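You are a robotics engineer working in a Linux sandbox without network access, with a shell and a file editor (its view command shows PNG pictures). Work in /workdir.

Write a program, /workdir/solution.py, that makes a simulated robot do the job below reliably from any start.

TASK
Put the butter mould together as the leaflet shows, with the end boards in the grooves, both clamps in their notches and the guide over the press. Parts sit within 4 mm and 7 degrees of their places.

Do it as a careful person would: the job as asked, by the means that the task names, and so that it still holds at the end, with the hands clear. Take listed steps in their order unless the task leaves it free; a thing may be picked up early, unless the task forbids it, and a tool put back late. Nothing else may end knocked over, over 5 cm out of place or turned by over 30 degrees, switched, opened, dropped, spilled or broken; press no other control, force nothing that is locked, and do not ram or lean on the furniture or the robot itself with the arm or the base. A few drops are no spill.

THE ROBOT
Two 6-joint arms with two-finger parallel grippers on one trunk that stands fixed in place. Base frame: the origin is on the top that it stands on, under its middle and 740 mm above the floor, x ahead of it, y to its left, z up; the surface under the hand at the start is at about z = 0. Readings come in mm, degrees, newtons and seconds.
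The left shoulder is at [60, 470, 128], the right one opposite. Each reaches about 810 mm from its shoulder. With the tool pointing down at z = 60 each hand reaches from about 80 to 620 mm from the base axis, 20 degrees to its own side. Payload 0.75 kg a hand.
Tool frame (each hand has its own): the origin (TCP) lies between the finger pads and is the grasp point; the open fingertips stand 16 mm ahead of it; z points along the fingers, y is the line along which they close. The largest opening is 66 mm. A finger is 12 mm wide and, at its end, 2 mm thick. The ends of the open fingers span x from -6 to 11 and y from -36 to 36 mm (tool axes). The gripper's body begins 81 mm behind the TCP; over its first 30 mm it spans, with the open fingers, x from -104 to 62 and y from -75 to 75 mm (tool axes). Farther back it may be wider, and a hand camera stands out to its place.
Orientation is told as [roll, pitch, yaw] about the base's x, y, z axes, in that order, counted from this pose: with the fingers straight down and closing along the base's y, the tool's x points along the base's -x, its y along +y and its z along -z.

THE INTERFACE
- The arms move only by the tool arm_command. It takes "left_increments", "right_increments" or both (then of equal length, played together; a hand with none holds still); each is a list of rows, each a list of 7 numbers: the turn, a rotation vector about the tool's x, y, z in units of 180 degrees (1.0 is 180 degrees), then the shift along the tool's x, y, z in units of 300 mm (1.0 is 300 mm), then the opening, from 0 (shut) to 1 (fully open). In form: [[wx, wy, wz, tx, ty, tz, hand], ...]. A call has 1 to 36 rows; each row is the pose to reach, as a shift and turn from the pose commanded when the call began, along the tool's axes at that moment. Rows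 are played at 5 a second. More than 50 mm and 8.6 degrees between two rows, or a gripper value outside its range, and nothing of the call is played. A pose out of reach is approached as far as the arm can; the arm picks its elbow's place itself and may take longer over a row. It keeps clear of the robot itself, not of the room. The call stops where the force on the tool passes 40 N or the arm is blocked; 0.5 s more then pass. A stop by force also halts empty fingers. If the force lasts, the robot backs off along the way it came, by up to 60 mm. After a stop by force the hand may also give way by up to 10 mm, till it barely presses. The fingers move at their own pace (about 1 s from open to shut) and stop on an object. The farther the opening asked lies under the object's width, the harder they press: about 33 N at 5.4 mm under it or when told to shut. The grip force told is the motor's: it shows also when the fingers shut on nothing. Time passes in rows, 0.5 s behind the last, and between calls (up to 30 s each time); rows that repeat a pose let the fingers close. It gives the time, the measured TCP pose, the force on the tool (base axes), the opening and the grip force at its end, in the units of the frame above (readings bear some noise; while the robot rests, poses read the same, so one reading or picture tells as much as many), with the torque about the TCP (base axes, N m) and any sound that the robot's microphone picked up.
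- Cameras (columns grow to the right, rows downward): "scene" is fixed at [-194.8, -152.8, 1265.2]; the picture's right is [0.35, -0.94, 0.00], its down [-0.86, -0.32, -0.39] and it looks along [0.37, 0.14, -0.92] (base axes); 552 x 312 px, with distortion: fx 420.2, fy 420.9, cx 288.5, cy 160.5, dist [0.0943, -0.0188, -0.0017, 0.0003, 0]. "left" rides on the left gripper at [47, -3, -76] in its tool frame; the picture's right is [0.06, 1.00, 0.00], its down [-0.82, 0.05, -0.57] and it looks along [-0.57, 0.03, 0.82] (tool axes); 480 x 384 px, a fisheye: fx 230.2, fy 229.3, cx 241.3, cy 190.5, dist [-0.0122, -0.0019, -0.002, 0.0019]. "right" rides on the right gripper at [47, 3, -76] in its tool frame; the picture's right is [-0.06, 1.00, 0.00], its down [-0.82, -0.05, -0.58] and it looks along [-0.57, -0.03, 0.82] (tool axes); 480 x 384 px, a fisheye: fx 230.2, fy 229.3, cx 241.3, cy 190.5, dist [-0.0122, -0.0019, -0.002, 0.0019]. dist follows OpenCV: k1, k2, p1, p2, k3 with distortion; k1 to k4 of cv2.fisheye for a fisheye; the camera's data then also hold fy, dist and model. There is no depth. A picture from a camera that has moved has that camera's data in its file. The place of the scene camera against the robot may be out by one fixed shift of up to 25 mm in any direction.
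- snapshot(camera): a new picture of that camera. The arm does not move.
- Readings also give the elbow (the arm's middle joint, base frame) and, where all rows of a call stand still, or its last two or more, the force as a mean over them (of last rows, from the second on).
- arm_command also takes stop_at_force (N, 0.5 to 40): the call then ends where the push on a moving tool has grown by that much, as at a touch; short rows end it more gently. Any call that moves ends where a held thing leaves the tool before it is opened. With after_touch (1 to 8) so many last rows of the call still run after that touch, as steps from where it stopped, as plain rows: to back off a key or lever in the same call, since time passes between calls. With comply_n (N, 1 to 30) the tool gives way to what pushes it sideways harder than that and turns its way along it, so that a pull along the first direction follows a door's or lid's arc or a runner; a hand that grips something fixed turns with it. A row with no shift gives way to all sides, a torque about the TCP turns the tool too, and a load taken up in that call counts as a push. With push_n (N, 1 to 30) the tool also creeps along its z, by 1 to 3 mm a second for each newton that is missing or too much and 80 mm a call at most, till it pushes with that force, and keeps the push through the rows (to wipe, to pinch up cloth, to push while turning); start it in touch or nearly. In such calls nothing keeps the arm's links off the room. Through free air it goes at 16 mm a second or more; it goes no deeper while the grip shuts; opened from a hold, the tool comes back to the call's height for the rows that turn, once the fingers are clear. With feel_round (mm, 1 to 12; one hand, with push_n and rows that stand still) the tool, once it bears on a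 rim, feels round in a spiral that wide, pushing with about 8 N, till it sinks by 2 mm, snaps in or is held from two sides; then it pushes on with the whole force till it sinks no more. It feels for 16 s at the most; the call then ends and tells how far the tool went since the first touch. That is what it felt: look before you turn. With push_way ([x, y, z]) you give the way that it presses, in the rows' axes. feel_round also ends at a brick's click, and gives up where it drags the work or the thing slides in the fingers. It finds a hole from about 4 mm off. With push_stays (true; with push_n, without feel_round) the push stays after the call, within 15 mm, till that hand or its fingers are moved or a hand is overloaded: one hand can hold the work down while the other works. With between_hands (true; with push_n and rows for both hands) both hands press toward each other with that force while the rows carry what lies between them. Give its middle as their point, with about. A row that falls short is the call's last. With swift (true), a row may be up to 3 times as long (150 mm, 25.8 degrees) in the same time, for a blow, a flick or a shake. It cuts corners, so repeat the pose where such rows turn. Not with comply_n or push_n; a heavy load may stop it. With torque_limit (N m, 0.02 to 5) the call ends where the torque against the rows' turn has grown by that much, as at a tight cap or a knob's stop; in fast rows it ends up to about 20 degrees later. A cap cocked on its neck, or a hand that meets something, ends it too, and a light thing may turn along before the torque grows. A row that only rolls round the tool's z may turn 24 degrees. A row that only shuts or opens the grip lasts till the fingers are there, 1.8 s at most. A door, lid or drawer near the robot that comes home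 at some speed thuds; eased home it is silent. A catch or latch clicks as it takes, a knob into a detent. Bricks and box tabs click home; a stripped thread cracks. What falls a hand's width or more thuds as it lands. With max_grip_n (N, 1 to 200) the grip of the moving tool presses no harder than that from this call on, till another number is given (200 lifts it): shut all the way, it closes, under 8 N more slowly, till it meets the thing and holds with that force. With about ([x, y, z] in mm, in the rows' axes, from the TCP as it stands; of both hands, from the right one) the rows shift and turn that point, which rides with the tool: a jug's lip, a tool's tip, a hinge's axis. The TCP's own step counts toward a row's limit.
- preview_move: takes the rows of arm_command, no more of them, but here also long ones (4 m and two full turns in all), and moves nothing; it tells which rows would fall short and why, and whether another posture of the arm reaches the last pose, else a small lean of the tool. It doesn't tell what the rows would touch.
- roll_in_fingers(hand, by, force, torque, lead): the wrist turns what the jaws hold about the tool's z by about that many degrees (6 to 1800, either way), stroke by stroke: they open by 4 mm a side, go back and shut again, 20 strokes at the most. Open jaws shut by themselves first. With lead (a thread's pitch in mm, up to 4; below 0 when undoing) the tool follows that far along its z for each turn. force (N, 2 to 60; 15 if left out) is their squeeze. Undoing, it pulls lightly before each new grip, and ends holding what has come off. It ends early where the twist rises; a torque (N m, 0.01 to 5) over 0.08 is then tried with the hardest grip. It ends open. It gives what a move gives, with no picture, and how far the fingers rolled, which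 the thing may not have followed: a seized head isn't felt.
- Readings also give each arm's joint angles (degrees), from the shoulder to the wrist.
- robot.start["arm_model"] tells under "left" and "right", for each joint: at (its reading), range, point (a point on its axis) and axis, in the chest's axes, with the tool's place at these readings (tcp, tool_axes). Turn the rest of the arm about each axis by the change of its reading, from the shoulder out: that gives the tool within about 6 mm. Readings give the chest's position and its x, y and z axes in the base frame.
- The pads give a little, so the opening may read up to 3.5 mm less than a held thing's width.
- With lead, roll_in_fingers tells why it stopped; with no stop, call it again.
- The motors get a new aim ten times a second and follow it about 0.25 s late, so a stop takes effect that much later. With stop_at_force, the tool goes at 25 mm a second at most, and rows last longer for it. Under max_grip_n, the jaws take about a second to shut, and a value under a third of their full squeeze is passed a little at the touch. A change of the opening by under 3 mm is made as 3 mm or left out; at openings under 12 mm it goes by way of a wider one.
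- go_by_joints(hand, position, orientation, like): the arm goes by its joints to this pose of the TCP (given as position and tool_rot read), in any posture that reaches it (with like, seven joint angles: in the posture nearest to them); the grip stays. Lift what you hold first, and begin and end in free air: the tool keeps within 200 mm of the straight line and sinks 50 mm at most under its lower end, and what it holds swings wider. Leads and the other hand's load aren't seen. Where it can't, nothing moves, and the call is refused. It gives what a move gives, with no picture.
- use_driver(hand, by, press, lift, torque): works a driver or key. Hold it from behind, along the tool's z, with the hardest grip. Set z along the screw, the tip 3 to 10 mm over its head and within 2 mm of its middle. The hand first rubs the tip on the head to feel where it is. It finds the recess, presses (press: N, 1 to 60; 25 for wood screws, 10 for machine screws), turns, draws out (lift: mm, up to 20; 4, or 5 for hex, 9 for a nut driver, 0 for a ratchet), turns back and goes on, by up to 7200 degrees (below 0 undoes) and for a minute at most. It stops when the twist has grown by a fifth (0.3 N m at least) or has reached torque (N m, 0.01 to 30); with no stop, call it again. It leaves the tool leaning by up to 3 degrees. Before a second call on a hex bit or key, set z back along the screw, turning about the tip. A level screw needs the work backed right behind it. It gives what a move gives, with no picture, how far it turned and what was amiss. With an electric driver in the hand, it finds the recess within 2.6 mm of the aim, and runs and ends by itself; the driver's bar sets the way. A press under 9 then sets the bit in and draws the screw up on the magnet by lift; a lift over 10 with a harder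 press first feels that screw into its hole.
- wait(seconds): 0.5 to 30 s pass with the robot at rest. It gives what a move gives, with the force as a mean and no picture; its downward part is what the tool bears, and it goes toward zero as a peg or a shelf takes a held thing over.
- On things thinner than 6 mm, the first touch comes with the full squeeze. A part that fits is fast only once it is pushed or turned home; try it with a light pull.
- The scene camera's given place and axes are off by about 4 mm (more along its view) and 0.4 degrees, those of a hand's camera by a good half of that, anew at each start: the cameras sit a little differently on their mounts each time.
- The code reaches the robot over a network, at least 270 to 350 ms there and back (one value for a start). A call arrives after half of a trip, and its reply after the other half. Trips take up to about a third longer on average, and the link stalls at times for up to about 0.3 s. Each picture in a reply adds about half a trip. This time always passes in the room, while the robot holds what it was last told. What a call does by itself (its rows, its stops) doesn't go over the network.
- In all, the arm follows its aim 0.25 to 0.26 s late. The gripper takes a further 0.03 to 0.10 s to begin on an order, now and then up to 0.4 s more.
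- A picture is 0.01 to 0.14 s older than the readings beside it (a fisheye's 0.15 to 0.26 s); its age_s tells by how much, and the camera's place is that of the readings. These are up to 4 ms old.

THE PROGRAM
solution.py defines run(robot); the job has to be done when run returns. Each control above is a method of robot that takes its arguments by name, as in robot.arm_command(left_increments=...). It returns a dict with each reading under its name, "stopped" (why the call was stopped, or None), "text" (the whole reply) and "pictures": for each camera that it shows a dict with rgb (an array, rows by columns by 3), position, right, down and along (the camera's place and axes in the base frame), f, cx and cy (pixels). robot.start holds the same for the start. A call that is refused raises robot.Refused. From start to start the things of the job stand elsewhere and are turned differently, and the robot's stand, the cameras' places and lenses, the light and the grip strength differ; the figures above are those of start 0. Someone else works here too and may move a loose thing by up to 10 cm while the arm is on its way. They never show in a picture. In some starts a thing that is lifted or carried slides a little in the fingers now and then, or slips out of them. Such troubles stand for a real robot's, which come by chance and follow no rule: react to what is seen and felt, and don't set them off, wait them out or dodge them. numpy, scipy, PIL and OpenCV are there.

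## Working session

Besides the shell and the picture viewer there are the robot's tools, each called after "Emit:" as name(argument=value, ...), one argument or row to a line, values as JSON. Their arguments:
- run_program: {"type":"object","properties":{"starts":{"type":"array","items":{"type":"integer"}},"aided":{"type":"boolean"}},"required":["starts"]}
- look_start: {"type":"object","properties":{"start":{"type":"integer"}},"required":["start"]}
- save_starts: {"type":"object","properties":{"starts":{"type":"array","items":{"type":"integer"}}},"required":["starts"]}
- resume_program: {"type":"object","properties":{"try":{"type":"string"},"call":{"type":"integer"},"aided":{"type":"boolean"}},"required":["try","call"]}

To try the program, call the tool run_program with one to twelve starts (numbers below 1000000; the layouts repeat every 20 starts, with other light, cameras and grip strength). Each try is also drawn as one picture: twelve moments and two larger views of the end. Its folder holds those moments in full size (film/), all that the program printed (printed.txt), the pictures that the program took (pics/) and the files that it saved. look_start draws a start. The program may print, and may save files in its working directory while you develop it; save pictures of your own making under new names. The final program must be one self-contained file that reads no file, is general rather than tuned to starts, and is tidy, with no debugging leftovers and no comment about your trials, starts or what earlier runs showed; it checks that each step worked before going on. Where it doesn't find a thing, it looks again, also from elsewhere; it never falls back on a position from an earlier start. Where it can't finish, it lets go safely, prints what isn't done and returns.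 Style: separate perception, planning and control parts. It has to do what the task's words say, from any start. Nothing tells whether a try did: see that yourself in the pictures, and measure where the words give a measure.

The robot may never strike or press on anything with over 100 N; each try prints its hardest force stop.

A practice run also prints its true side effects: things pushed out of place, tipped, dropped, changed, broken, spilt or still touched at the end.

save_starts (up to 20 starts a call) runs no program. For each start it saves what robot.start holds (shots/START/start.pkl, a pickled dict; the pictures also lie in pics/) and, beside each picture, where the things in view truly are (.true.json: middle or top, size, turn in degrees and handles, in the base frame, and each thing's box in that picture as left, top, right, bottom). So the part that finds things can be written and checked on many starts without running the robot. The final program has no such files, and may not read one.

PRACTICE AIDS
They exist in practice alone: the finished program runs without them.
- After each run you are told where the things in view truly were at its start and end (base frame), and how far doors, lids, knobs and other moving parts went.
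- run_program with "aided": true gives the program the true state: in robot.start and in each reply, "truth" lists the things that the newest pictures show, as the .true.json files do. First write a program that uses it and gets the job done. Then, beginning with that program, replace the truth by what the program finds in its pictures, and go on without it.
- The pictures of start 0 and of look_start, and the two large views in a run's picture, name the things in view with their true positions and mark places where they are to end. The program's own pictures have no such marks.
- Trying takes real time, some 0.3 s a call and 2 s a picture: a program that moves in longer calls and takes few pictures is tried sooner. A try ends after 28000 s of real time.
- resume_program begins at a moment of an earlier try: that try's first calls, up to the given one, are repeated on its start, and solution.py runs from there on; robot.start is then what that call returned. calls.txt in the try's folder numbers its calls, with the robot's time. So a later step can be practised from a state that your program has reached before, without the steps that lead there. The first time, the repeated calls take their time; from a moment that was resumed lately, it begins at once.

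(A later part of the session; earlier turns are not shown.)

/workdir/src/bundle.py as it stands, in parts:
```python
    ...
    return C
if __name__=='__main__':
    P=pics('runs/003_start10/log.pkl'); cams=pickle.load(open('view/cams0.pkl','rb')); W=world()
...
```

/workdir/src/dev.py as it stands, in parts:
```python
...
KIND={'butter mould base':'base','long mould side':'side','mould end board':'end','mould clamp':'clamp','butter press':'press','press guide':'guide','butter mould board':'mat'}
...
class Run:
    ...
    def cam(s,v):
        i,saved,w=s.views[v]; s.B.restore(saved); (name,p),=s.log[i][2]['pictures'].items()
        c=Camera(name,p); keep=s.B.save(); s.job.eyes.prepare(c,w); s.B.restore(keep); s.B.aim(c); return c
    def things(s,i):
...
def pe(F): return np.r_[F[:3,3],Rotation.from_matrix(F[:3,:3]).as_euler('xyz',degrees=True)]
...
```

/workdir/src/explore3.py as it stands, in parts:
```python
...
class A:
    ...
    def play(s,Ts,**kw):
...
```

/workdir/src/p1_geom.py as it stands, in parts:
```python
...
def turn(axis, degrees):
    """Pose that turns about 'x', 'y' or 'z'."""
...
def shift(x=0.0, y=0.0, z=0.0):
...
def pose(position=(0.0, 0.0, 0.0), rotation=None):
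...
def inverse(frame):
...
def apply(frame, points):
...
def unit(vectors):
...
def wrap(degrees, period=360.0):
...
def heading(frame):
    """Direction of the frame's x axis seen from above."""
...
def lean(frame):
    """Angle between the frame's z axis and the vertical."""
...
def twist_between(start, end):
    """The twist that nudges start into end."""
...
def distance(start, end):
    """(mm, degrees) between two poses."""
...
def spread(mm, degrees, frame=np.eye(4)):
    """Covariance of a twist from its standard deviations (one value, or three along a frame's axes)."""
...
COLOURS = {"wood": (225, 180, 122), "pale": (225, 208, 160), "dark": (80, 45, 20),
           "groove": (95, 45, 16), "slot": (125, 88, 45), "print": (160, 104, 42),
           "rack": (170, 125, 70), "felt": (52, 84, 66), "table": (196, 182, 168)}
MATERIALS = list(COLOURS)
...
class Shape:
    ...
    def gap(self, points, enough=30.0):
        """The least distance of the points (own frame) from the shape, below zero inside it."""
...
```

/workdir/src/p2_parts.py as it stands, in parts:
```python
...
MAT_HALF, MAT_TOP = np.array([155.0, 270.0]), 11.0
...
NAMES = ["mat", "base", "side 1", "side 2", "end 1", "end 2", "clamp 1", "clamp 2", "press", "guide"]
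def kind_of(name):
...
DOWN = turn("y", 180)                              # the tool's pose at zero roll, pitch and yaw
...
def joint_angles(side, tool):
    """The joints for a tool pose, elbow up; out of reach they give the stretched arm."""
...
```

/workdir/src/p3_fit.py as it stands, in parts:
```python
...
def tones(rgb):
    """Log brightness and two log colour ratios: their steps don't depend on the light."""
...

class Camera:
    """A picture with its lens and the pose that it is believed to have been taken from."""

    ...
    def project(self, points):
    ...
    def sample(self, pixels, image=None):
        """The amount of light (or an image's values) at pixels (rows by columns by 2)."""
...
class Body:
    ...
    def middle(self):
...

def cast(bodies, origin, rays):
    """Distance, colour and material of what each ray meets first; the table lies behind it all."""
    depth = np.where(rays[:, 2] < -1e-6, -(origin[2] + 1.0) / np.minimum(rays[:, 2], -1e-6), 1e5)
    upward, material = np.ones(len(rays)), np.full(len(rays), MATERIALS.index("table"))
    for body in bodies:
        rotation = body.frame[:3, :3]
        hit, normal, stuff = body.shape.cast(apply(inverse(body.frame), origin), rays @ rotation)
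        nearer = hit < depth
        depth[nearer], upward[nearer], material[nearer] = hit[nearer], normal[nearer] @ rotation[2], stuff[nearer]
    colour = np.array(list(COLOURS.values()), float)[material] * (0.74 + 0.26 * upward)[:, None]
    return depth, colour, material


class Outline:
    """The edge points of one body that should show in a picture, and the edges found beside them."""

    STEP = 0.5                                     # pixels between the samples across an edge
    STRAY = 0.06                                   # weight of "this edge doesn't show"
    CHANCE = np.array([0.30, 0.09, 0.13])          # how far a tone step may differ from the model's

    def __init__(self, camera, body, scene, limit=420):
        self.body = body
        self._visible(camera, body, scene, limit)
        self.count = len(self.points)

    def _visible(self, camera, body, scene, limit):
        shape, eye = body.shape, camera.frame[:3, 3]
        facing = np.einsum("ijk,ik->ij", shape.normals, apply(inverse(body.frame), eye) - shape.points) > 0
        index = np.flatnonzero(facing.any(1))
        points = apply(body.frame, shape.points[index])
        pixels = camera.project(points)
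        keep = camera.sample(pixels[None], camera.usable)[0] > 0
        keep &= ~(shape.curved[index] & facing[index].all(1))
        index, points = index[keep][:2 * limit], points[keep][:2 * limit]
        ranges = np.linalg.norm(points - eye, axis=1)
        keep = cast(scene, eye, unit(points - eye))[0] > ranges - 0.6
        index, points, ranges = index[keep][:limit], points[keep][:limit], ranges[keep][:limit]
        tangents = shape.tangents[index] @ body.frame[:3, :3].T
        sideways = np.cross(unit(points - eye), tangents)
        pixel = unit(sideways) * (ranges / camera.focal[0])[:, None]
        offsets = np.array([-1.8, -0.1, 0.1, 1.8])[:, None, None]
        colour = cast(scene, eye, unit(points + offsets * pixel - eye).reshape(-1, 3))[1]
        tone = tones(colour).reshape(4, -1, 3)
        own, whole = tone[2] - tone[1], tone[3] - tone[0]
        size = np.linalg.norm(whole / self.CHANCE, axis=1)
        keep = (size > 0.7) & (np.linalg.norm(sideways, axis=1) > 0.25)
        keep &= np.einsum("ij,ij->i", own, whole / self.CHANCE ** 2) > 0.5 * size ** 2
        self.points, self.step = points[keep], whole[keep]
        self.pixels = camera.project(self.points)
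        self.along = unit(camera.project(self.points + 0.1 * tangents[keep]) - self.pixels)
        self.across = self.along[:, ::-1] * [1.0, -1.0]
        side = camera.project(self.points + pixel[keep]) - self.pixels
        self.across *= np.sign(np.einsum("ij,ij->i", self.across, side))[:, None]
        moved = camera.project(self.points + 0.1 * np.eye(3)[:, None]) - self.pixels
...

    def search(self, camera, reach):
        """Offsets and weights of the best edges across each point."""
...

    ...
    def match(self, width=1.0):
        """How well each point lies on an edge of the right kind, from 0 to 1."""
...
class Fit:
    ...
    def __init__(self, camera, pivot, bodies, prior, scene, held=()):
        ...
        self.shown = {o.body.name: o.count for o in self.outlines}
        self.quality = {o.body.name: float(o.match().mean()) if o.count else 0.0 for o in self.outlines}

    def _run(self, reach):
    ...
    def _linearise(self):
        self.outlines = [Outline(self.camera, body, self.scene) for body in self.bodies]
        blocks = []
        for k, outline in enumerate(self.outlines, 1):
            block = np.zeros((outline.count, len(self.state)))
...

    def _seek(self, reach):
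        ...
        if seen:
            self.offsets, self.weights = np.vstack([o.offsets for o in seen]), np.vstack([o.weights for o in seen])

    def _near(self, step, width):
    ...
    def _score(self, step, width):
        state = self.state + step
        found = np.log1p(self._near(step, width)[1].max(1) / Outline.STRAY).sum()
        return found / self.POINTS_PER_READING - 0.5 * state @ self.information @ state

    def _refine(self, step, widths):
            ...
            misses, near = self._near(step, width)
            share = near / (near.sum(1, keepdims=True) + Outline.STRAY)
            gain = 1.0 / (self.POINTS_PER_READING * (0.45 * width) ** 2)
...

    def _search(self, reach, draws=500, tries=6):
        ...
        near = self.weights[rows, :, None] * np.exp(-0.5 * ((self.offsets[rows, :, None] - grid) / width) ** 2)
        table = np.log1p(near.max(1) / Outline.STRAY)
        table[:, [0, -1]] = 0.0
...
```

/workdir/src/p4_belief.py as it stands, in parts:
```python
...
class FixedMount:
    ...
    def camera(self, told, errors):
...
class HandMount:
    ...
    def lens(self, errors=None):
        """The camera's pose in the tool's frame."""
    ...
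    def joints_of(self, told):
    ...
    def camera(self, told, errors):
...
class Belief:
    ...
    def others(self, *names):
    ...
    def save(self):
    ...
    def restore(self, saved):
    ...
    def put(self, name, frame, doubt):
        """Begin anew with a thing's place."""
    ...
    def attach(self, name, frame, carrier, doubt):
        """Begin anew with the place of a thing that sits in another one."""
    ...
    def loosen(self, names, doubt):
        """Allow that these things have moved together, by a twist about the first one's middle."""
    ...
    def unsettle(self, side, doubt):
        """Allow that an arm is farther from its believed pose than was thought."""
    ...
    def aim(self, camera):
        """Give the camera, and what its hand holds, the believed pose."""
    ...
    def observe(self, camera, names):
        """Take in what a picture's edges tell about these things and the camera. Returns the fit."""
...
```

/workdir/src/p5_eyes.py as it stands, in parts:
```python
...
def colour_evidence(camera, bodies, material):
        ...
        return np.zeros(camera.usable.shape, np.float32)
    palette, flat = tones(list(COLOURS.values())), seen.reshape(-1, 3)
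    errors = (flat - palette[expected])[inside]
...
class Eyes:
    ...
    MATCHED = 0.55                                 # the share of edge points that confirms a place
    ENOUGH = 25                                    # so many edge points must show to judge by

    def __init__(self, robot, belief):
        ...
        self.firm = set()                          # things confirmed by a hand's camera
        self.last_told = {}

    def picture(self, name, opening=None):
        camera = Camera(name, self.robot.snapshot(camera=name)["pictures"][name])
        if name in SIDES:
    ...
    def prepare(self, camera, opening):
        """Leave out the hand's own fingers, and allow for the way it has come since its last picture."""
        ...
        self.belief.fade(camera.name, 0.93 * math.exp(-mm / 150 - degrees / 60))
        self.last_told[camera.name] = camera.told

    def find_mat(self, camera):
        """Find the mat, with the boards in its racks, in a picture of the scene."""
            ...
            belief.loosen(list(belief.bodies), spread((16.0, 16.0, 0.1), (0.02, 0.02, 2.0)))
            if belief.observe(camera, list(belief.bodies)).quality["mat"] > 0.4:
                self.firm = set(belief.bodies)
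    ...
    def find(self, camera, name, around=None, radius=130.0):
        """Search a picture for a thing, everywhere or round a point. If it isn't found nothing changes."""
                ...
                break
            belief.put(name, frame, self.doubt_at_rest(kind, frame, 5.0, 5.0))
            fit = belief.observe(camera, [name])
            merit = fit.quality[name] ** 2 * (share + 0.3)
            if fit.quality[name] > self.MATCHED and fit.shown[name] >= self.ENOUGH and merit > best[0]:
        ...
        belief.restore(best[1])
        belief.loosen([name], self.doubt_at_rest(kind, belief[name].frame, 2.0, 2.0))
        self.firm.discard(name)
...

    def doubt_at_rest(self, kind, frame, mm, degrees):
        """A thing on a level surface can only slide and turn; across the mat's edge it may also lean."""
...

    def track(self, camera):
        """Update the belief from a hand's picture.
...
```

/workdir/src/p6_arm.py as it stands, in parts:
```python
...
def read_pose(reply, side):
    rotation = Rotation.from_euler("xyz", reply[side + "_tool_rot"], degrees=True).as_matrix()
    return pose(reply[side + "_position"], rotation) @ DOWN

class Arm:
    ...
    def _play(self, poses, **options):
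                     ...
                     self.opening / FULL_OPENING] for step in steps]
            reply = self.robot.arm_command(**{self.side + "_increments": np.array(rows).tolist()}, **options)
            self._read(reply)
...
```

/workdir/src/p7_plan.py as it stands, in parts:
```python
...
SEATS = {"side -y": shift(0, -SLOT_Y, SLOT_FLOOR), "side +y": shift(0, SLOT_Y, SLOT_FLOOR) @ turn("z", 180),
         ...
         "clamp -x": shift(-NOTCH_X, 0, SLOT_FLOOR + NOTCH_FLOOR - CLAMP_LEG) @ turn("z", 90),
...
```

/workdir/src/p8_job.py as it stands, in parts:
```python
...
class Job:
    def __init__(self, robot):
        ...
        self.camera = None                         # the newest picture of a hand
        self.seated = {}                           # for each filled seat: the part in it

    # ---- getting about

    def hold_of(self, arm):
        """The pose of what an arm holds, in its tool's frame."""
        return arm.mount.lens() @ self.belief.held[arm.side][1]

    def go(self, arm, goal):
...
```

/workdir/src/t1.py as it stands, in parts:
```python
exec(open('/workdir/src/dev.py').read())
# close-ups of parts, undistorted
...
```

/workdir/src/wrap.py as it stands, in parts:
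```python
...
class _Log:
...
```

View /workdir/view/a.png

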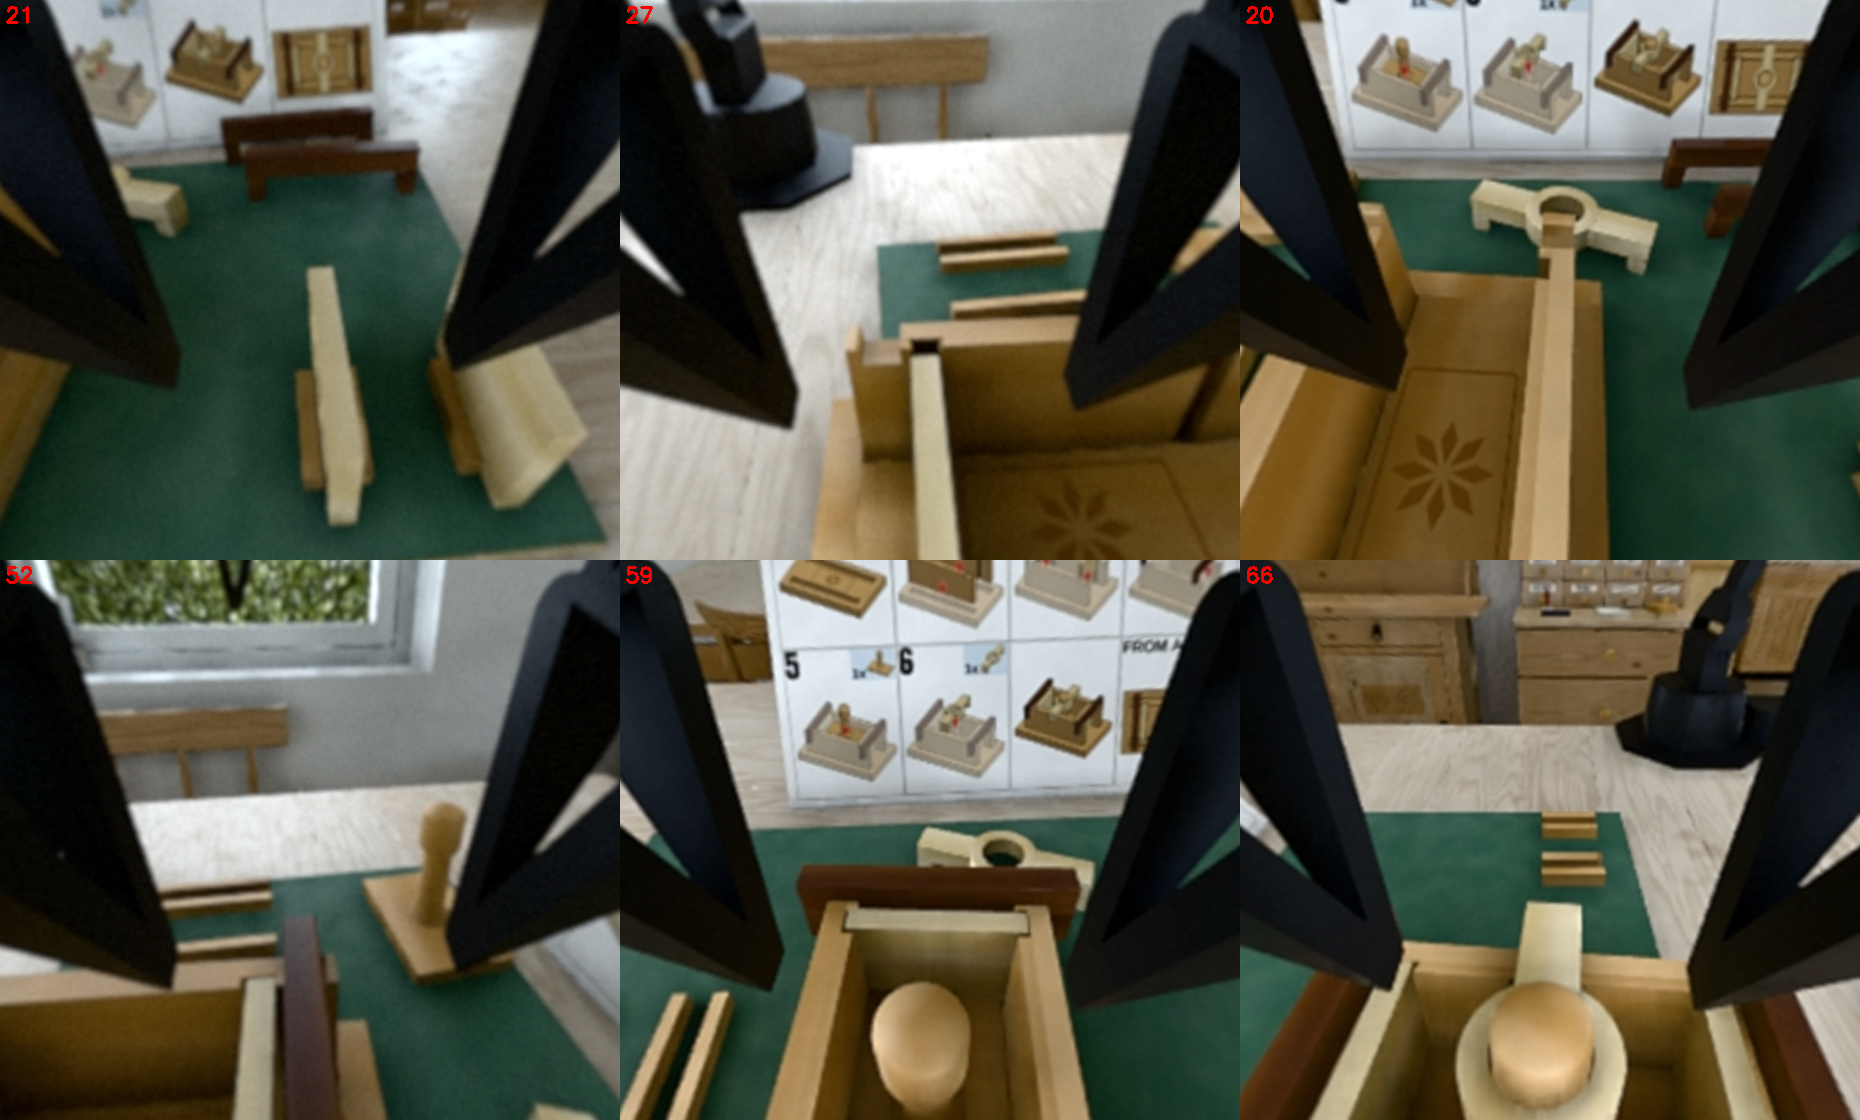

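```bash
cd /workdir && cp -r src old/src_009 && python3 - <<'E'
def sub(f,a,b,n=1):
    s=open(f).read(); assert s.count(a)>=1,(f,a); open(f,'w').write(s.replace(a,b) if n==0 else s.replace(a,b,n))
def cut(f,a,b,new):
    s=open(f).read(); i=s.index(a); j=s.index(b,i) if b else len(s); open(f,'w').write(s[:i]+new+s[j:])
f='src/p3_fit.py'
cut(f,'def cast(bodies','class Outline','''def cast(bodies, origin, rays):
    """Distance, normal and material of what each ray meets first; the table lies behind it all."""
    depth = np.where(rays[:, 2] < -1e-6, -(origin[2] + 1.0) / np.minimum(rays[:, 2], -1e-6), 1e5)
    normals, material = np.tile((0.0, 0.0, 1.0), (len(rays), 1)), np.full(len(rays), MATERIALS.index("table"))
    for body in bodies:
        rotation = body.frame[:3, :3]
        hit, normal, stuff = body.shape.cast(apply(inverse(body.frame), origin), rays @ rotation)
        nearer = hit < depth
        depth[nearer], normals[nearer], material[nearer] = hit[nearer], normal[nearer] @ rotation.T, stuff[nearer]
    return depth, normals, material


''')
cut(f,'class Outline','    def search(','''class Outline:
    """The edge points of one body that should show in a picture, and the edges found beside them."""

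    STEP = 0.5                                     # pixels between the samples across an edge
    CLUTTER = 0.25                                 # how well a point matches by chance
    CHANCE = np.array([0.30, 0.09, 0.13])          # how far a tone step may differ from the model's
    SHADOW = np.array([1.0, -0.15, -0.3])          # wood gets richer in colour as it gets darker

    def __init__(self, camera, body, scene, limit=420):
        self.body = body
        self._visible(camera, body, scene, limit)
        self.count = len(self.points)

    def _visible(self, camera, body, scene, limit):
        shape, eye = body.shape, camera.frame[:3, 3]
        facing = np.einsum("ijk,ik->ij", shape.normals, apply(inverse(body.frame), eye) - shape.points) > 0
        index = np.flatnonzero(facing.any(1))
        points = apply(body.frame, shape.points[index])
        pixels = camera.project(points)
        keep = camera.sample(pixels[None], camera.usable)[0] > 0
        keep &= ~(shape.curved[index] & facing[index].all(1))
        index, points = index[keep][:3 * limit], points[keep][:3 * limit]
        ranges = np.linalg.norm(points - eye, axis=1)
        keep = cast(scene, eye, unit(points - eye))[0] > ranges - 0.6
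        index, points, ranges = index[keep][:limit], points[keep][:limit], ranges[keep][:limit]
        tangents = shape.tangents[index] @ body.frame[:3, :3].T
        sideways = np.cross(unit(points - eye), tangents)
        pixel = unit(sideways) * (ranges / camera.focal[0])[:, None]
        rays = unit(points + np.array([-1.8, -0.1, 0.1, 1.8])[:, None, None] * pixel - eye)
        depth, normals, material = (each.reshape(4, len(points), *each.shape[1:]) for each in cast(scene, eye, rays.reshape(-1, 3)))
        spots = depth[..., None] * rays
        own, whole = (self._step(spots[pair], normals[pair], material[pair]) for pair in ([1, 2], [0, 3]))
        size = np.linalg.norm(whole / self.CHANCE, axis=1)
        keep = (size > 0.5) & (np.linalg.norm(sideways, axis=1) > 0.25)
        keep &= np.einsum("ij,ij->i", own, whole / self.CHANCE ** 2) > 0.5 * size ** 2
        span = spots[3] - spots[0]
        hollow = (np.einsum("ij,ij->i", span, normals[0]) > 0.05) & (np.einsum("ij,ij->i", span, normals[3]) < -0.05)
        hollow &= np.linalg.norm(span, axis=1) < 12 * np.linalg.norm(pixel, axis=1) + 2
        self.info = dict(index=index[keep], size=size[keep], hollow=hollow[keep], material=material[[0, 3]][:, keep], normals=normals[[0, 3]][:, keep], spots=spots[[0, 3]][:, keep] + eye, ranges=ranges[keep], own=(np.abs(depth[1:3] - ranges).min(0))[keep])
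        self.points, self.step = points[keep], whole[keep]
        self.stray = np.where(hollow, 0.5, np.clip(0.3 / np.maximum(size, 0.1), 0.04, 0.5))[keep]
        self.pixels = camera.project(self.points)
        self.along = unit(camera.project(self.points + 0.1 * tangents[keep]) - self.pixels)
        self.across = self.along[:, ::-1] * [1.0, -1.0]
        side = camera.project(self.points + pixel[keep]) - self.pixels
        self.across *= np.sign(np.einsum("ij,ij->i", self.across, side))[:, None]
        moved = camera.project(self.points + 0.1 * np.eye(3)[:, None]) - self.pixels
        self.gain = np.einsum("kij,ij->ik", moved, self.across) / 0.1

    def _step(self, spots, normals, material):
        """The step in tone between two surfaces: steep ones and those that lie deeper are darker."""
        light = np.log(0.74 + 0.26 * normals[..., 2]) - 0.22 * np.minimum((spots[..., 2].max(0) - spots[..., 2]) / 15, 1.0)
        tone = PALETTE[material] + light[..., None] * self.SHADOW
        return tone[1] - tone[0]

''')
sub(f,'''class Camera:''','''PALETTE = tones(list(COLOURS.values()))


class Camera:''')
sub(f,'''        self.quality = {o.body.name: float(o.match().mean()) if o.count else 0.0 for o in self.outlines}
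''','''        self.trust = {o.body.name: -np.log(o.stray).sum() for o in self.outlines}
        self.found = {o.body.name: -np.log(o.stray) @ o.match() if o.count else 0.0 for o in self.outlines}
        self.merit = self._score(np.zeros(len(prior)), 0.8) if len(self.jacobian) else 0.0

    def quality(self, *names):
        """The share of these bodies' edge points that were found, the plain ones counting more."""
        return sum(self.found[name] for name in names) / (sum(self.trust[name] for name in names) + 1e-6)
''')
sub(f,'''            self.offsets, self.weights = np.vstack([o.offsets for o in seen]), np.vstack([o.weights for o in seen])
''','''            self.offsets, self.stray = np.vstack([o.offsets for o in seen]), np.concatenate([o.stray for o in seen])
            self.weights = np.vstack([o.weights for o in seen]) * (1 - self.stray[:, None]) / Outline.CLUTTER
''')
sub(f,'found = np.log1p(self._near(step, width)[1].max(1) / Outline.STRAY).sum()','found = np.log(self._near(step, width)[1].max(1) + self.stray).sum()')
sub(f,'share = near / (near.sum(1, keepdims=True) + Outline.STRAY)','share = near / (near.sum(1) + self.stray)[:, None]')
sub(f,'table = np.log1p(near.max(1) / Outline.STRAY)','table = np.log1p(near.max(1) / self.stray[rows, None])')
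sub(f,'''        blocks = []
        for k, outline''','''        blocks = []
        for k, outline''')
f='src/p5_eyes.py'
sub(f,'''palette, flat = tones(list(COLOURS.values())), seen.reshape(-1, 3)''','''palette, flat = PALETTE, seen.reshape(-1, 3)''')
sub(f,'.quality["mat"]','.quality("mat")')
sub(f,'fit.quality[name]','fit.quality(name)',0)
sub(f,'''        self.last_told = {}
''','''        self.seated = {}                           # for each filled seat: the part in it
        self.last_told = {}

    def group(self, name):
        """The things that move with this one."""
        mould = ["base", *self.seated.values()]
        return mould if name in mould else [name]
''')
sub(f,'''        self.last_told[camera.name] = camera.told
''','''        self.last_told[camera.name] = camera.told
''')
cut(f,'    def track(',None,'''    def track(self, camera, wanted=None):
        """Update the belief from a hand's picture, above all about a wanted thing and about what is held.

        Returns, for each thing that should show well in it, whether it is where it is believed to be.
        """
        belief = self.belief
        belief.aim(camera)
        held = belief.held.get(camera.name, [None])[0]
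        for body in belief.others("mat"):
            belief.loosen([body.name], spread(0.1, 0.06))
        shown = {body.name: Outline(camera, body, belief.others(), 60).count for body in belief.others(held)}
        names = [name for name in shown if shown[name] >= 6]
        target = [name for name in self.group(wanted) if name in names]
        verdict = self._anchor(camera, [name for name in names if name in self.firm and name not in target])
        if held:
            tool = camera.frame @ inverse(belief.mounts[camera.name].lens())
            roll = 2.0 if kind_of(held) in ("press", "guide") else 0.1
            verdict.update(self._follow(camera, [held], [spread((0.3, 0.05, 0.3), (roll / 4, 0.3, 0.05), tool),
                                                         spread((4.0, 0.2, 5.0), (roll, 4.0, roll), tool)]))
        if target:
            moves = [self.doubt_at_rest(self.group(wanted)[0], mm, 0.7 * mm) for mm in (0.3, 3.0, 10.0)]
            verdict.update(self._follow(camera, target, moves))
        for name in names:
            if name not in self.firm and name not in target and shown[name] >= 40:
                verdict.update(self._follow(camera, [name], [self.doubt_at_rest(name, 1.5, 1.5)]))
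        belief.aim(camera)
        return verdict

    def _judge(self, fit, names):
        return {name: fit.quality(name) > self.MATCHED for name in names if fit.shown[name] >= self.ENOUGH}

    def _anchor(self, camera, names):
        """Fix the camera by the things that are known well, leaving out those that don't match."""
        belief, saved = self.belief, self.belief.save()
        if not names:
            return {}
        fit = belief.observe(camera, names)
        verdict = self._judge(fit, names)
        if all(verdict.values()):
            return verdict
        best = (0.0, saved)
        good = [name for name in names if verdict.get(name, True)]
        for subset, widened in ((good, False), (names, True), (["mat"], True)):
            belief.restore(saved)
            if widened:
                belief.unsettle(camera.name, spread(6.0, 2.5))
            if subset and set(subset) <= set(names):
                fit = belief.observe(camera, subset)
                if fit.quality(*subset) > self.MATCHED and fit.merit - self.SURPRISE * widened > best[0]:
                    best = (fit.merit - self.SURPRISE * widened, belief.save())
                    verdict.update(self._judge(fit, subset))
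        belief.restore(best[1])
        return verdict

    def _follow(self, camera, names, moves):
        """Fit things that may have moved together, under each allowance for that, and keep the best fit."""
        belief, saved, fits = self.belief, self.belief.save(), []
        for rank, move in enumerate(moves):
            if rank < 2 or max(fit.quality(*names) for _, fit, _ in fits) < self.SURE:
                belief.loosen(self.group(names[0]), move)
                fit = belief.observe(camera, names)
                fits.append((fit.merit - self.SURPRISE * rank, fit, belief.save()))
                belief.restore(saved)
        _, fit, fitted = max(fits, key=lambda each: each[0])
        self.last = [(round(m, 1), round(f.quality(*names), 2)) for m, f, _ in fits]
        if sum(fit.shown.values()) < self.ENOUGH:
            return {}
        if fit.quality(*names) < self.MATCHED:
            return {name: False for name in names}
        belief.restore(fitted)
        if sum(fit.shown.values()) > 2 * self.ENOUGH:
            self.firm.update(names)
        return {names[0]: True, **self._judge(fit, names)}

    # ---- what the hands do to the things

    def grab(self, side, name, tool, hold):
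        """The fingers have shut on a thing, drawing it to their middle."""
        belief = self.belief
        grip = inverse(tool) @ belief[name].frame
        belief.held[side] = (name, inverse(belief.mounts[side].lens()) @ shift(y=-(grip @ hold)[1, 3]) @ grip)
        roll = 1.5 if kind_of(name) in ("press", "guide") else 0.4
        belief.put(name, belief[name].frame, spread((1.0, 1.2, 1.0), (roll, 1.0, 1.0), tool))

    def release(self, side, tool):
        """The fingers have let go of their thing, which stays about where it was."""
        belief = self.belief
        name, grip = belief.held.pop(side)
        belief.put(name, tool @ belief.mounts[side].lens() @ grip, spread(2.0, 2.0))
        self.firm.discard(name)

    def seat(self, name, seat, frame):
        """A part has gone into its seat, and from now on moves with the mould."""
        self.belief.attach(name, frame, "base", spread((0.6, 0.6, 0.25), (0.4, 0.15, 0.4), frame))
        self.seated[seat] = name
        self.firm.add(name)

    def disturb(self):
        """Allow that a touch has shifted the mould, and the parts within their play."""
        mould = self.group("base")
        self.belief.loosen(mould, spread((1.0, 1.0, 0.2), (0.15, 0.15, 0.6)))
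        for part in mould[1:]:
            self.belief.loosen([part], spread((0.3, 0.3, 0.05), 0.12))
''')
sub(f,'''    ENOUGH = 25 ''','''    SURE = 0.8                                     # with this share no other place is looked for
    SURPRISE = 2.5                                 # the merit by which a less likely story has to be better
    ENOUGH = 25 ''')
cut(f,'    def doubt_at_rest(','    def track(','''    def doubt_at_rest(self, name, mm, degrees):
        """A thing on a level surface can only slide and turn; across the mat's edge it may also lean."""
        body = self.belief[name]
        beyond = (np.abs(apply(inverse(self.belief["mat"].frame) @ body.frame, body.shape.corners)[:, :2]) - MAT_HALF).max(1)
        if beyond.min() < 8 and beyond.max() > -8 and len(self.group(name)) == 1:
            return spread((mm, mm, 0.5 * mm), (0.5 * degrees, 0.5 * degrees, degrees))
        return spread((mm, mm, 0.06 * mm), (0.03 * degrees, 0.03 * degrees, degrees))

''')
sub(f,'''            belief.put(name, frame, self.doubt_at_rest(kind, frame, 5.0, 5.0))
''','''            belief.put(name, frame, spread(0.2, 0.1))
            belief.loosen([name], self.doubt_at_rest(name, 5.0, 5.0))
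''')
sub(f,'self.doubt_at_rest(kind, belief[name].frame, 2.0, 2.0)','self.doubt_at_rest(name, 2.0, 2.0)')
E
cat > src/replay.py <<'E'
exec(open('/workdir/src/dev.py').read())
np.set_printoptions(precision=1)
def old_events(r):
    ev=[]; shut={'left':False,'right':False}; vi={v[0]:k for k,v in enumerate(r.views)}; last=None
    for i,(k,kw,rep) in enumerate(r.log):
        if k=='snapshot':
            if kw['camera']=='scene': ev.append(('scene',i))
            else: ev.append(('look',i,kw['camera'],r.views[vi[i]][2],vi[i]))
        elif k=='arm_command':
            s='left' if 'left_increments' in kw else 'right'; o=kw[s+'_increments'][-1][6]
            if (o==0)!=shut[s]:
                shut[s]=o==0; ev.append(('grab' if o==0 else 'release',i-1,s))
    return ev
def reading(r,i,s):
    while s+'_position' not in r.log[i][2]: i-=1
    return joint_angles(s,read_pose(r.log[i][2],s))
def truth_of(r,i,B,name):
    """nearest true thing of that kind (after removing the mat's offset)"""
    th=r.things(i); c=[t for t in th if KIND.get(t['name'])==kind_of(name)]
    mat=[t for t in r.things(0) if KIND.get(t['name'])=='mat'][0]
    M=shift(*mat['centre'][:2])@turn('z',wrap(mat['yaw']+90,180)); G=M@inverse(shift(*B['mat'].frame[:2,3])@turn('z',heading(B['mat'].frame)))
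    p=apply(G@B[name].frame,(0,0,B[name].shape.high[2]/2))
    if not c: return None
    t=min(c,key=lambda t:np.linalg.norm(t['centre']-p)); return p-t['centre'],lean(B[name].frame),t['tilt']
def replay(path,stop=999,verbose=True,hook=None):
    r=Run(path); E=r.job.eyes; B=r.B; out=[]; cam=None
    for e in old_events(r):
        if e[0]=='scene':
            c=Camera('scene',r.log[e[1]][2]['pictures']['scene']); B.aim(c)
            if 'mat' not in B.bodies:
                E.find_mat(c)
                for n in NAMES:
                    if n not in B.bodies: E.find(c,n)
                old=r.views[0][1][0]
                if 'clamp 1' in old and 'clamp 2' in B.bodies and np.linalg.norm(old['clamp 1'][:3,3]-B['clamp 1'].frame[:3,3])>40:
                    a,b=B['clamp 1'].frame,B['clamp 2'].frame; B.put('clamp 1',b,spread(3,3)); B.put('clamp 2',a,spread(3,3))
        elif e[0]=='look':
            _,i,s,w,v=e
            if v>stop: break
            t0=time.process_time(); cam=Camera(s,r.log[i][2]['pictures'][s]); E.prepare(cam,w); B.aim(cam); m=B.mounts[s]; q=m.joints_of(cam.told); T=m.tool(q)
            held=B.held.get(s,[None])[0]
            near=min(B.others('mat',held),key=lambda b:np.linalg.norm((b.middle-T[:3,3])[:2])-(90 if b.name=='base' else 0)*(not np.any([x[0]=='grab' for x in old_events(r) if i<x[1]<i+9]) or v<6 and not E.seated and abs(T[1,3])<130)).name
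            wanted='base' if (held or near in E.group('base')) else near
            if held and np.linalg.norm((B['base'].middle-T[:3,3])[:2])>100: wanted=None
            before=inverse(B['mat'].frame)@T
            ver=E.track(cam,wanted)
            if wanted and not ver.get(wanted,True) and len(E.group(wanted))==1:
                print('   refind',wanted,E.find(cam,wanted,B[wanted].middle,150.)); ver=E.track(cam,wanted)
            d=twist_between(before,inverse(B['mat'].frame)@m.tool(q))
            out.append((i,B.save(),w))
            if verbose:
                tx=''
                for n in [x for x in (wanted,held) if x]:
                    t=truth_of(r,i,B,n)
                    if t: tx+=f' |{n} {t[0]} {t[1]:.1f}/{t[2]}'
                if held: g=inverse(m.lens()@B.held[s][1]); tx+=f' hold{pe(g@inverse(DOWN))}'
                print(f'v{v} {s[0]} {time.process_time()-t0:.1f}s d{d[:3]}{np.degrees(d[3:])}',' '.join(k.upper().replace(' ','') for k,x in ver.items() if not x),getattr(E,'last',''),tx,flush=True)
            if hook: hook(r,v,cam)
        elif e[0]=='grab':
            s=e[2]; T=B.mounts[s].tool(reading(r,e[1],s)); name=min(B.others('mat'),key=lambda b:b.shape.gap(apply(inverse(b.frame)@T,[(0,0,10)]),300)).name
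            hold=inverse(B[name].frame)@T
            if name!='base': hold=pose((0,0,hold[2,3]+(hold[:3,:3]@[0,0,16])[2]))@pose(rotation=hold[:3,:3])@shift(z=-16)
            E.grab(s,name,T,hold); print('grab',name)
        elif e[0]=='release':
            s=e[2]; name=B.held[s][0]; E.release(s,B.mounts[s].tool(reading(r,e[1],s)))
            if name=='base':
                F=B['base'].frame; B.put('base',shift(F[0,3],F[1,3],MAT_TOP-0.5)@turn('z',heading(F)),spread((3,3,.7),(.5,.5,3)))
            else:
                seat=min((x for x in SEATS if kind_of(x)==kind_of(name)),key=lambda x:seat_error(B,name,x)[0]); err=seat_error(B,name,seat); print('release',name,seat,np.array(err))
                if err[0]>8: break
                F=seat_frame(B,seat,E.seated); F=min((F@h for h in half_turns(kind_of(name))),key=lambda G:distance(G,B[name].frame)[1])
                E.disturb(); E.seat(name,seat,F)
    r.views=out; pickle.dump(out,open(f'/workdir/view/{path}.views','wb')); return r
if __name__=='__main__': replay(sys.argv[1],int(sys.argv[2]) if len(sys.argv)>2 else 999)
E
export OMP_NUM_THREADS=1; (timeout 550 python3 src/replay.py 009_start4 > view/r4.txt 2>&1 &) ; timeout 280 python3 src/replay.py 009_start15 16 2>&1 | cut -c1-250;  timeout 280 python3 src/replay.py 009_start1 34 2>&1 | cut -c1-250
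```

```text
v0 l 0.7s d[-1.8 -8.2 -1.7][ 0.8 -4.7  3.3]  [(np.float64(3.5), np.float64(0.96))]  |base [-0.5  0.2 -0.3] 1.0/1
v1 l 0.5s d[-1.5 -0.5 -0.7][-0.   0.  -0.1]  [(np.float64(1.7), np.float64(0.83)), (np.float64(2.2), np.float64(0.82))]  |base [-0.4  0.6 -0.8] 0.9/1
v2 l 0.3s d[ 0.2 -0.6  0.1][-0.   0.   0.1]  [(np.float64(6.9), np.float64(0.89)), (np.float64(5.4), np.float64(0.89))]  |base [-0.5  0.7 -0.6] 1.0/1
grab base
v3 l 0.4s d[-0.1 -0.1  0.5][-0.1 -0.1 -0.1]  [(np.float64(5.4), np.float64(0.94))]  |base [ 0.1 -0.4 -0.1] 0.6/1
v4 l 0.4s d[-1.6  0.5  0.7][-0.1  0.1  0. ] PRESS [(np.float64(-13.9), np.float64(0.46))]  |side 1 [-0.3  0.2  0.1] 0.1/0
v5 l 0.3s d[-0.1 -0.1 -0.2][0. 0. 0.]  [(np.float64(11.4), np.float64(0.92)), (np.float64(8.9), np.float64(0.92))]  |side 1 [-0.2  0.2  0. ] 0.1/0
grab side 1
v6 l 0.3s d[-0.2  0.2 -0.5][-0.  0. -0.]  [(np.float64(2.6), np.float64(0.86)), (np.float64(1.1), np.float64(0.86))]  |side 1 [-0.8  0.5 -0.9] 0.7/1 hold[   1.6    0.6   70.5    0.4   -0.5 -179.9]
v7 l 0.4s d[0.2 0.1 0.1][ 0.   0.1 -0. ]  [(np.float64(14.6), np.float64(0.94)), (np.float64(12.3), np.float64(0.94))]  |base [-0.2 -0.3 -0.2] 0.7/1 |side 1 [-0.7  0.6 -0.9] 5.9/6 hold[   1.4    0.5   70.6    0.5   -0.5 -179.8]
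v8 l 0.4s d[ 0.2 -0.1 -0.1][-0. -0. -0.]  [(np.float64(15.5), np.float64(0.97)), (np.float64(13.5), np.float64(0.97))]  |base [-0.2 -0.3 -0.2] 0.6/1 |side 1 [-0.7  0.3 -0.7] 5.6/5 hold[   1.4    0.5   70.4    0.5   -0.5 -179.8]
v9 l 0.4s d[-0.1 -0.  -0.2][ 0. -0.  0.]  [(np.float64(16.2), np.float64(0.98)), (np.float64(14.2), np.float64(0.98))]  |base [-0.1 -0.2 -0.2] 0.5/1 |side 1 [-0.9 -0.6 -0.7] 6.0/5 hold[   1.4    0.3   70.8    0.6   -0.2 -179.9]
release side 1 side +y [2.5 5.8]
v10 l 0.5s d[-0.5  0.1  0. ][ 0.1 -0.1 -0. ]  [(np.float64(19.9), np.float64(0.94)), (np.float64(17.3), np.float64(0.94))]  |base [-0.4 -0.2  0. ] 0.6/1
v11 l 0.4s d[-0.9 -0.   1. ][0.1 0.1 0. ]  [(np.float64(-16.0), np.float64(0.64))]  |side 2 [-0.6  0.2  0.3] 0.1/0
v12 l 0.7s d[ 0.5 -0.4  0. ][0.2 0.1 0.1] PRESS [(np.float64(5.4), np.float64(0.84)), (np.float64(3.2), np.float64(0.85))]  |side 2 [-0.4 -0.1  0.4] 0.2/0
grab side 2
v13 l 0.7s d[-0.2  0.7  0.3][-0.1 -0.1 -0. ] PRESS [(np.float64(4.0), np.float64(0.89)), (np.float64(1.6), np.float64(0.89))]  |side 2 [-0.2  0.3  0.3] 0.3/1 hold[-1.  -0.3 71.8 -0.4 -0.6  0.3]
v14 l 0.5s d[ 0.2  0.2 -0.3][-0.   0.1 -0.1]  [(np.float64(-6.4), np.float64(0.83)), (np.float64(-7.3), np.float64(0.83))]  |base [-0.2 -0.4  0.1] 0.7/1 |side 2 [-0.8 -0.2 -0.6] 4.3/5 hold[-1.1 -0.3 71.7 -0.4 -0.6  0.3]
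v15 l 0.8s d[-0.   0.1 -0.1][-0. -0. -0.]  [(np.float64(-3.3), np.float64(0.79)), (np.float64(-5.4), np.float64(0.79)), (np.float64(-7.0), np.float64(0.79))]  |base [-0.2 -0.1 -0.1] 0.6/1 |side 2 [-1.3  0.3  0.3] 4.5/5 hold[-1.1 -0.3 71.7 -0.4 -0.6  
v16 l 0.5s d[ 0.3 -0.2  0.3][-0.   0.1 -0. ]  [(np.float64(0.3), np.float64(0.82)), (np.float64(-1.5), np.float64(0.82))]  |base [ 0.1 -0.4 -0.3] 0.8/1 |side 2 [-0.7 -0.4  0.2] 5.1/6 hold[-1.1 -0.3 71.8 -0.5 -0.7  0.2]
release side 2 side -y [22.3  4.7]
v0 l 0.6s d[-20.    0.3   5.9][-2.6  1.   2.4]  [(np.float64(-0.2), np.float64(0.88))]  |base [-0.4 -0.7  0.3] 0.1/0
v1 l 0.9s d[ 0.9 -1.  -2.3][0.1 0.4 0.1] MAT [(np.float64(-50.9), np.float64(0.11)), (np.float64(-45.4), np.float64(0.18)), (np.float64(0.8), np.float64(0.9))]  |base [ 0.2 -1.9  0.3] 0.3/0
v2 r 0.7s d[-14.5   8.2   0.2][ 2.7  1.2 -1.3]  [(np.float64(12.3), np.float64(0.91)), (np.float64(11.6), np.float64(0.91))]  |base [-0.2 -1.6 -0. ] 0.2/0
v3 r 0.4s d[-0.6  0.  -0.1][-0.   0.1  0. ]  [(np.float64(12.6), np.float64(0.91)), (np.float64(10.7), np.float64(0.91))]  |base [-0.4 -1.6  0. ] 0.1/0
grab base
v4 r 0.7s d[-1.4 -1.8  1.1][-0.3 -0.1 -0.1]  [(np.float64(9.8), np.float64(0.98)), (np.float64(9.6), np.float64(0.98))]  |base [-1.3 -1.5  1. ] 0.5/0
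v5 l 0.5s d[-0.9  0.9  1. ][-0.2 -0.  -0.2]  [(np.float64(6.6), np.float64(0.87)), (np.float64(5.0), np.float64(0.86))]  |side 1 [-1.7 -1.   0.1] 0.1/0
v6 l 0.4s d[-0.7  0.3 -0.4][ 0.1  0.  -0. ]  [(np.float64(4.8), np.float64(0.86)), (np.float64(2.5), np.float64(0.86))]  |side 1 [-1.6 -1.3  0.1] 0.1/0
grab side 1
v7 l 0.4s d[-0.  -0.2  0.4][ 0. -0. -0.]  [(np.float64(-0.8), np.float64(0.86)), (np.float64(-1.0), np.float64(0.85))]  |side 1 [-0.8 -1.3 -0.2] 0.5/1 hold[ 2.2 -0.9 65.8 -0.1 -0.6  0.2]
v8 l 0.6s d[ 1.  -0.6 -0.6][-0.   0.1 -0. ]  [(np.float64(17.0), np.float64(0.98)), (np.float64(15.2), np.float64(0.98))]  |base [-0.6 -1.   0.5] 0.2/0 |side 1 [-0.2 -1.3  0.4] 1.1/1 hold[ 2.4 -0.9 65.6 -0.1 -0.7  0.3]
v9 l 0.6s d[ 0.3  0.  -0.3][0.  0.  0.1]  [(np.float64(17.9), np.float64(0.98)), (np.float64(16.5), np.float64(0.97))]  |base [-0.3 -1.1  0.3] 0.3/0 |side 1 [ 0.6 -1.2  0.9] 0.7/1 hold[ 2.5 -1.  65.3 -0.1 -0.8  0.3]
v10 l 0.6s d[-0.5  0.1 -0. ][ 0.  0. -0.]  [(np.float64(18.1), np.float64(0.97)), (np.float64(16.9), np.float64(0.97))]  |base [-0.2 -1.1  0.1] 0.4/0 |side 1 [ 0.2 -1.6  0.7] 0.3/0 hold[ 2.2 -0.9 65.  -0.1 -1.4  0.2]
release side 1 side +y [1.  0.5]
v11 l 0.7s d[ 0.5 -0.5 -0.3][-0.   0.   0.1]  [(np.float64(17.8), np.float64(0.92)), (np.float64(15.5), np.float64(0.92))]  |base [-0.1 -1.2  0.1] 0.3/0
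v12 l 0.4s d[-0.6  0.5  0.7][-0.1  0.1 -0.1]  [(np.float64(10.5), np.float64(0.92)), (np.float64(8.3), np.float64(0.92))]  |side 2 [-1.6 -0.4  0.2] 0.2/0
v13 l 0.3s d[-0.  -0.2 -0.1][ 0.1  0.1 -0.1]  [(np.float64(8.0), np.float64(0.88)), (np.float64(5.6), np.float64(0.88))]  |side 2 [-1.5 -0.6  0.3] 0.3/0
grab side 2
v14 l 0.4s d[0.2 0.1 0.3][ 0.1 -0.  -0. ]  [(np.float64(-1.6), np.float64(0.81)), (np.float64(0.2), np.float64(0.93))]  |side 2 [-0.8 -1.2  0.4] 0.8/0 hold[ -0.1   1.   68.2  -0.6  -5.4 180. ]
v15 l 0.7s d[ 0.7  1.2 -1.6][-0.1 -0.1  0.1]  [(np.float64(6.5), np.float64(0.9)), (np.float64(4.6), np.float64(0.9))]  |base [-0.2 -1.6 -0.7] 0.4/0 |side 2 [ 0.4 -0.5 -0.7] 6.3/7 hold[  -6.1    0.8   73.8   -0.5   -0.6 -179.9]
v16 l 0.7s d[ 0.   0.2 -0. ][-0.  -0.1  0. ]  [(np.float64(9.3), np.float64(0.88)), (np.float64(7.1), np.float64(0.89))]  |base [-0.3 -1.7 -0.7] 0.6/0 |side 2 [ 0.2 -0.5 -0.9] 4.2/5 hold[  -5.8    0.8   73.6   -0.5   -2.9 -179.8]
v17 l 0.7s d[-0.1 -0.1 -0.2][-0. -0.  0.]  [(np.float64(-83.3), np.float64(0.29)), (np.float64(5.0), np.float64(0.9))]  |base [-0.2 -2.1 -0.7] 0.8/0 |side 2 [ 0.1 -1.3 -0. ] 1.1/1 hold[  -4.6    0.8   72.6   -0.5   -5.8 -179.9]
v18 l 0.7s d[ 0.   0.  -0.1][ 0.1 -0.   0. ]  [(np.float64(8.3), np.float64(0.89)), (np.float64(6.2), np.float64(0.89))]  |base [-0.1 -2.  -0.8] 1.0/0 |side 2 [ 0.4 -0.3 -0.6] 3.1/3 hold[  -5.     1.    72.5   -0.5   -4.2 -179.9]
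v19 l 0.7s d[-0.2  0.1  0.1][-0.1 -0.  -0. ]  [(np.float64(12.3), np.float64(0.94)), (np.float64(9.9), np.float64(0.94))]  |base [-0.1 -1.9 -0.9] 1.1/0 |side 2 [ 0.7 -0.7 -0.9] 2.6/3 hold[  -5.4    0.9   72.1   -0.4   -2.5 -179.9]
v20 l 0.5s d[-0.   0.3 -0.2][-0.   0.   0.1]  [(np.float64(2.4), np.float64(0.92)), (np.float64(6.8), np.float64(0.92))]  |base [-0.  -1.5 -0.9] 1.2/0 |side 2 [ 0.5 -0.9 -0.8] 0.6/0 hold[  -5.5    0.9   71.7   -0.3   -3.1 -179.7]
release side 2 side -y [2.9 1. ]
v21 l 0.6s d[-0.   0.2  0.2][0. 0. 0.]  [(np.float64(17.5), np.float64(0.91)), (np.float64(14.7), np.float64(0.91))]  |base [ 0.3 -1.2 -1. ] 1.1/0
v22 r 0.4s d[-1.4 -0.  -0.4][-0.1  0.1 -0. ]  [(np.float64(6.7), np.float64(0.96)), (np.float64(4.3), np.float64(0.96))]  |end 1 [ 0.6 -0.6 -0.1] 0.1/0
v23 r 0.3s d[-0.2  0.1 -0.2][-0.  -0.1  0. ]  [(np.float64(7.6), np.float64(0.97)), (np.float64(4.8), np.float64(0.95))]  |end 1 [ 0.5 -0.7 -0. ] 0.1/0
grab end 1
v24 r 0.3s d[-0.1 -0.1 -0.1][-0. -0. -0.]  [(np.float64(0.8), np.float64(0.97)), (np.float64(-0.8), np.float64(0.96))]  |end 1 [-0.2 -1.6  0.5] 0.3/1 hold[ 0.7  2.  59.  -0.2  0.1 -0.1]
v25 r 0.7s d[ 0.9 -0.5 -0.4][-0.1 -0.1 -0.1]  [(np.float64(14.7), np.float64(0.89)), (np.float64(12.8), np.float64(0.89))]  |base [ 0.  -0.6 -0.5] 0.5/0 |end 1 [-2.8 -0.2  2.2] 0.8/3 hold[ 3.6  1.2 63.5 -0.2  1.8 -0. ]
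v26 r 0.9s d[ 0.  -0.2  0.1][-0.  0. -0.]  [(np.float64(1.4), np.float64(0.97))]  |base [-0.1 -0.5 -0.6] 0.4/0 |end 1 [-2.7 -0.8  1.8] 0.6/3 hold[ 3.6  1.2 63.5 -0.2  1.8 -0. ]
v27 r 0.9s d[-0.  0. -0.][0. 0. 0.]  [(np.float64(12.7), np.float64(0.86)), (np.float64(10.8), np.float64(0.87))]  |base [ 0.1 -0.4 -0.6] 0.3/0 |end 1 [-1.6  0.3  1.7] 1.9/0 hold[ 2.8  1.  61.3 -0.2  2.4 -0. ]
v28 r 0.8s d[ 0.1 -0.1 -0.4][-0. -0.  0.]  [(np.float64(-3.3), np.float64(0.86)), (np.float64(-3.5), np.float64(0.87))]  |base [-0.  -0.2 -0.4] 0.2/0 |end 1 [-0.7 -0.   0.2] 1.6/0 hold[ 0.8  0.8 60.9 -0.2  1.   0.1]
release end 1 end -x [1.6 1.6]
v29 r 1.0s d[ 0.2 -0.1  0.1][-0.  0. -0.]  [(np.float64(19.8), np.float64(0.9)), (np.float64(17.7), np.float64(0.9))]  |base [-0.1 -1.1 -0.4] 0.3/0
v30 r 0.4s d[-1.5 -0.1  0.7][-0.   0.1  0. ]  [(np.float64(7.1), np.float64(0.99)), (np.float64(5.6), np.float64(0.99))]  |end 2 [ 1.2 -1.6  0.2] 0.6/0
v31 r 1.0s d[-0.1 -0.1 -0.2][-0.  0. -0.] SIDE1 [(np.float64(8.2), np.float64(0.99)), (np.float64(5.8), np.float64(0.99))]  |end 2 [ 1.2 -1.5  0.3] 0.7/0
grab end 2
v32 r 0.7s d[ 0.  -0.2  0.2][0.  0.1 0. ] SIDE1 [(np.float64(0.2), np.float64(0.83)), (np.float64(-0.6), np.float64(0.87))]  |end 2 [ 1.5 -1.6  0.5] 0.8/0 hold[ 4.2  0.9 60.4 -0.1 12.5  0. ]
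v33 r 0.7s d[ 0.1 -1.1 -0.4][-0.1 -0.  -0.1]  [(np.float64(18.7), np.float64(0.92)), (np.float64(18.1), np.float64(0.92))]  |base [ 0.4 -1.4 -0.4] 0.0/0 |end 2 [-1.  -1.5  2.6] 1.6/1 hold[ 3.8  0.4 61.1 -0.1 12.9  0. ]
v34 r 0.8s d[-0.  -0.3  0.1][-0. -0.  0.]  [(np.float64(20.5), np.float64(0.92)), (np.float64(18.1), np.float64(0.92))]  |base [ 0.4 -1.6 -0.3] 0.0/0 |end 2 [-1.5 -1.5  1.8] 0.7/1 hold[ 4.1  0.2 61.7 -0.1 12.9 -0.1]
```

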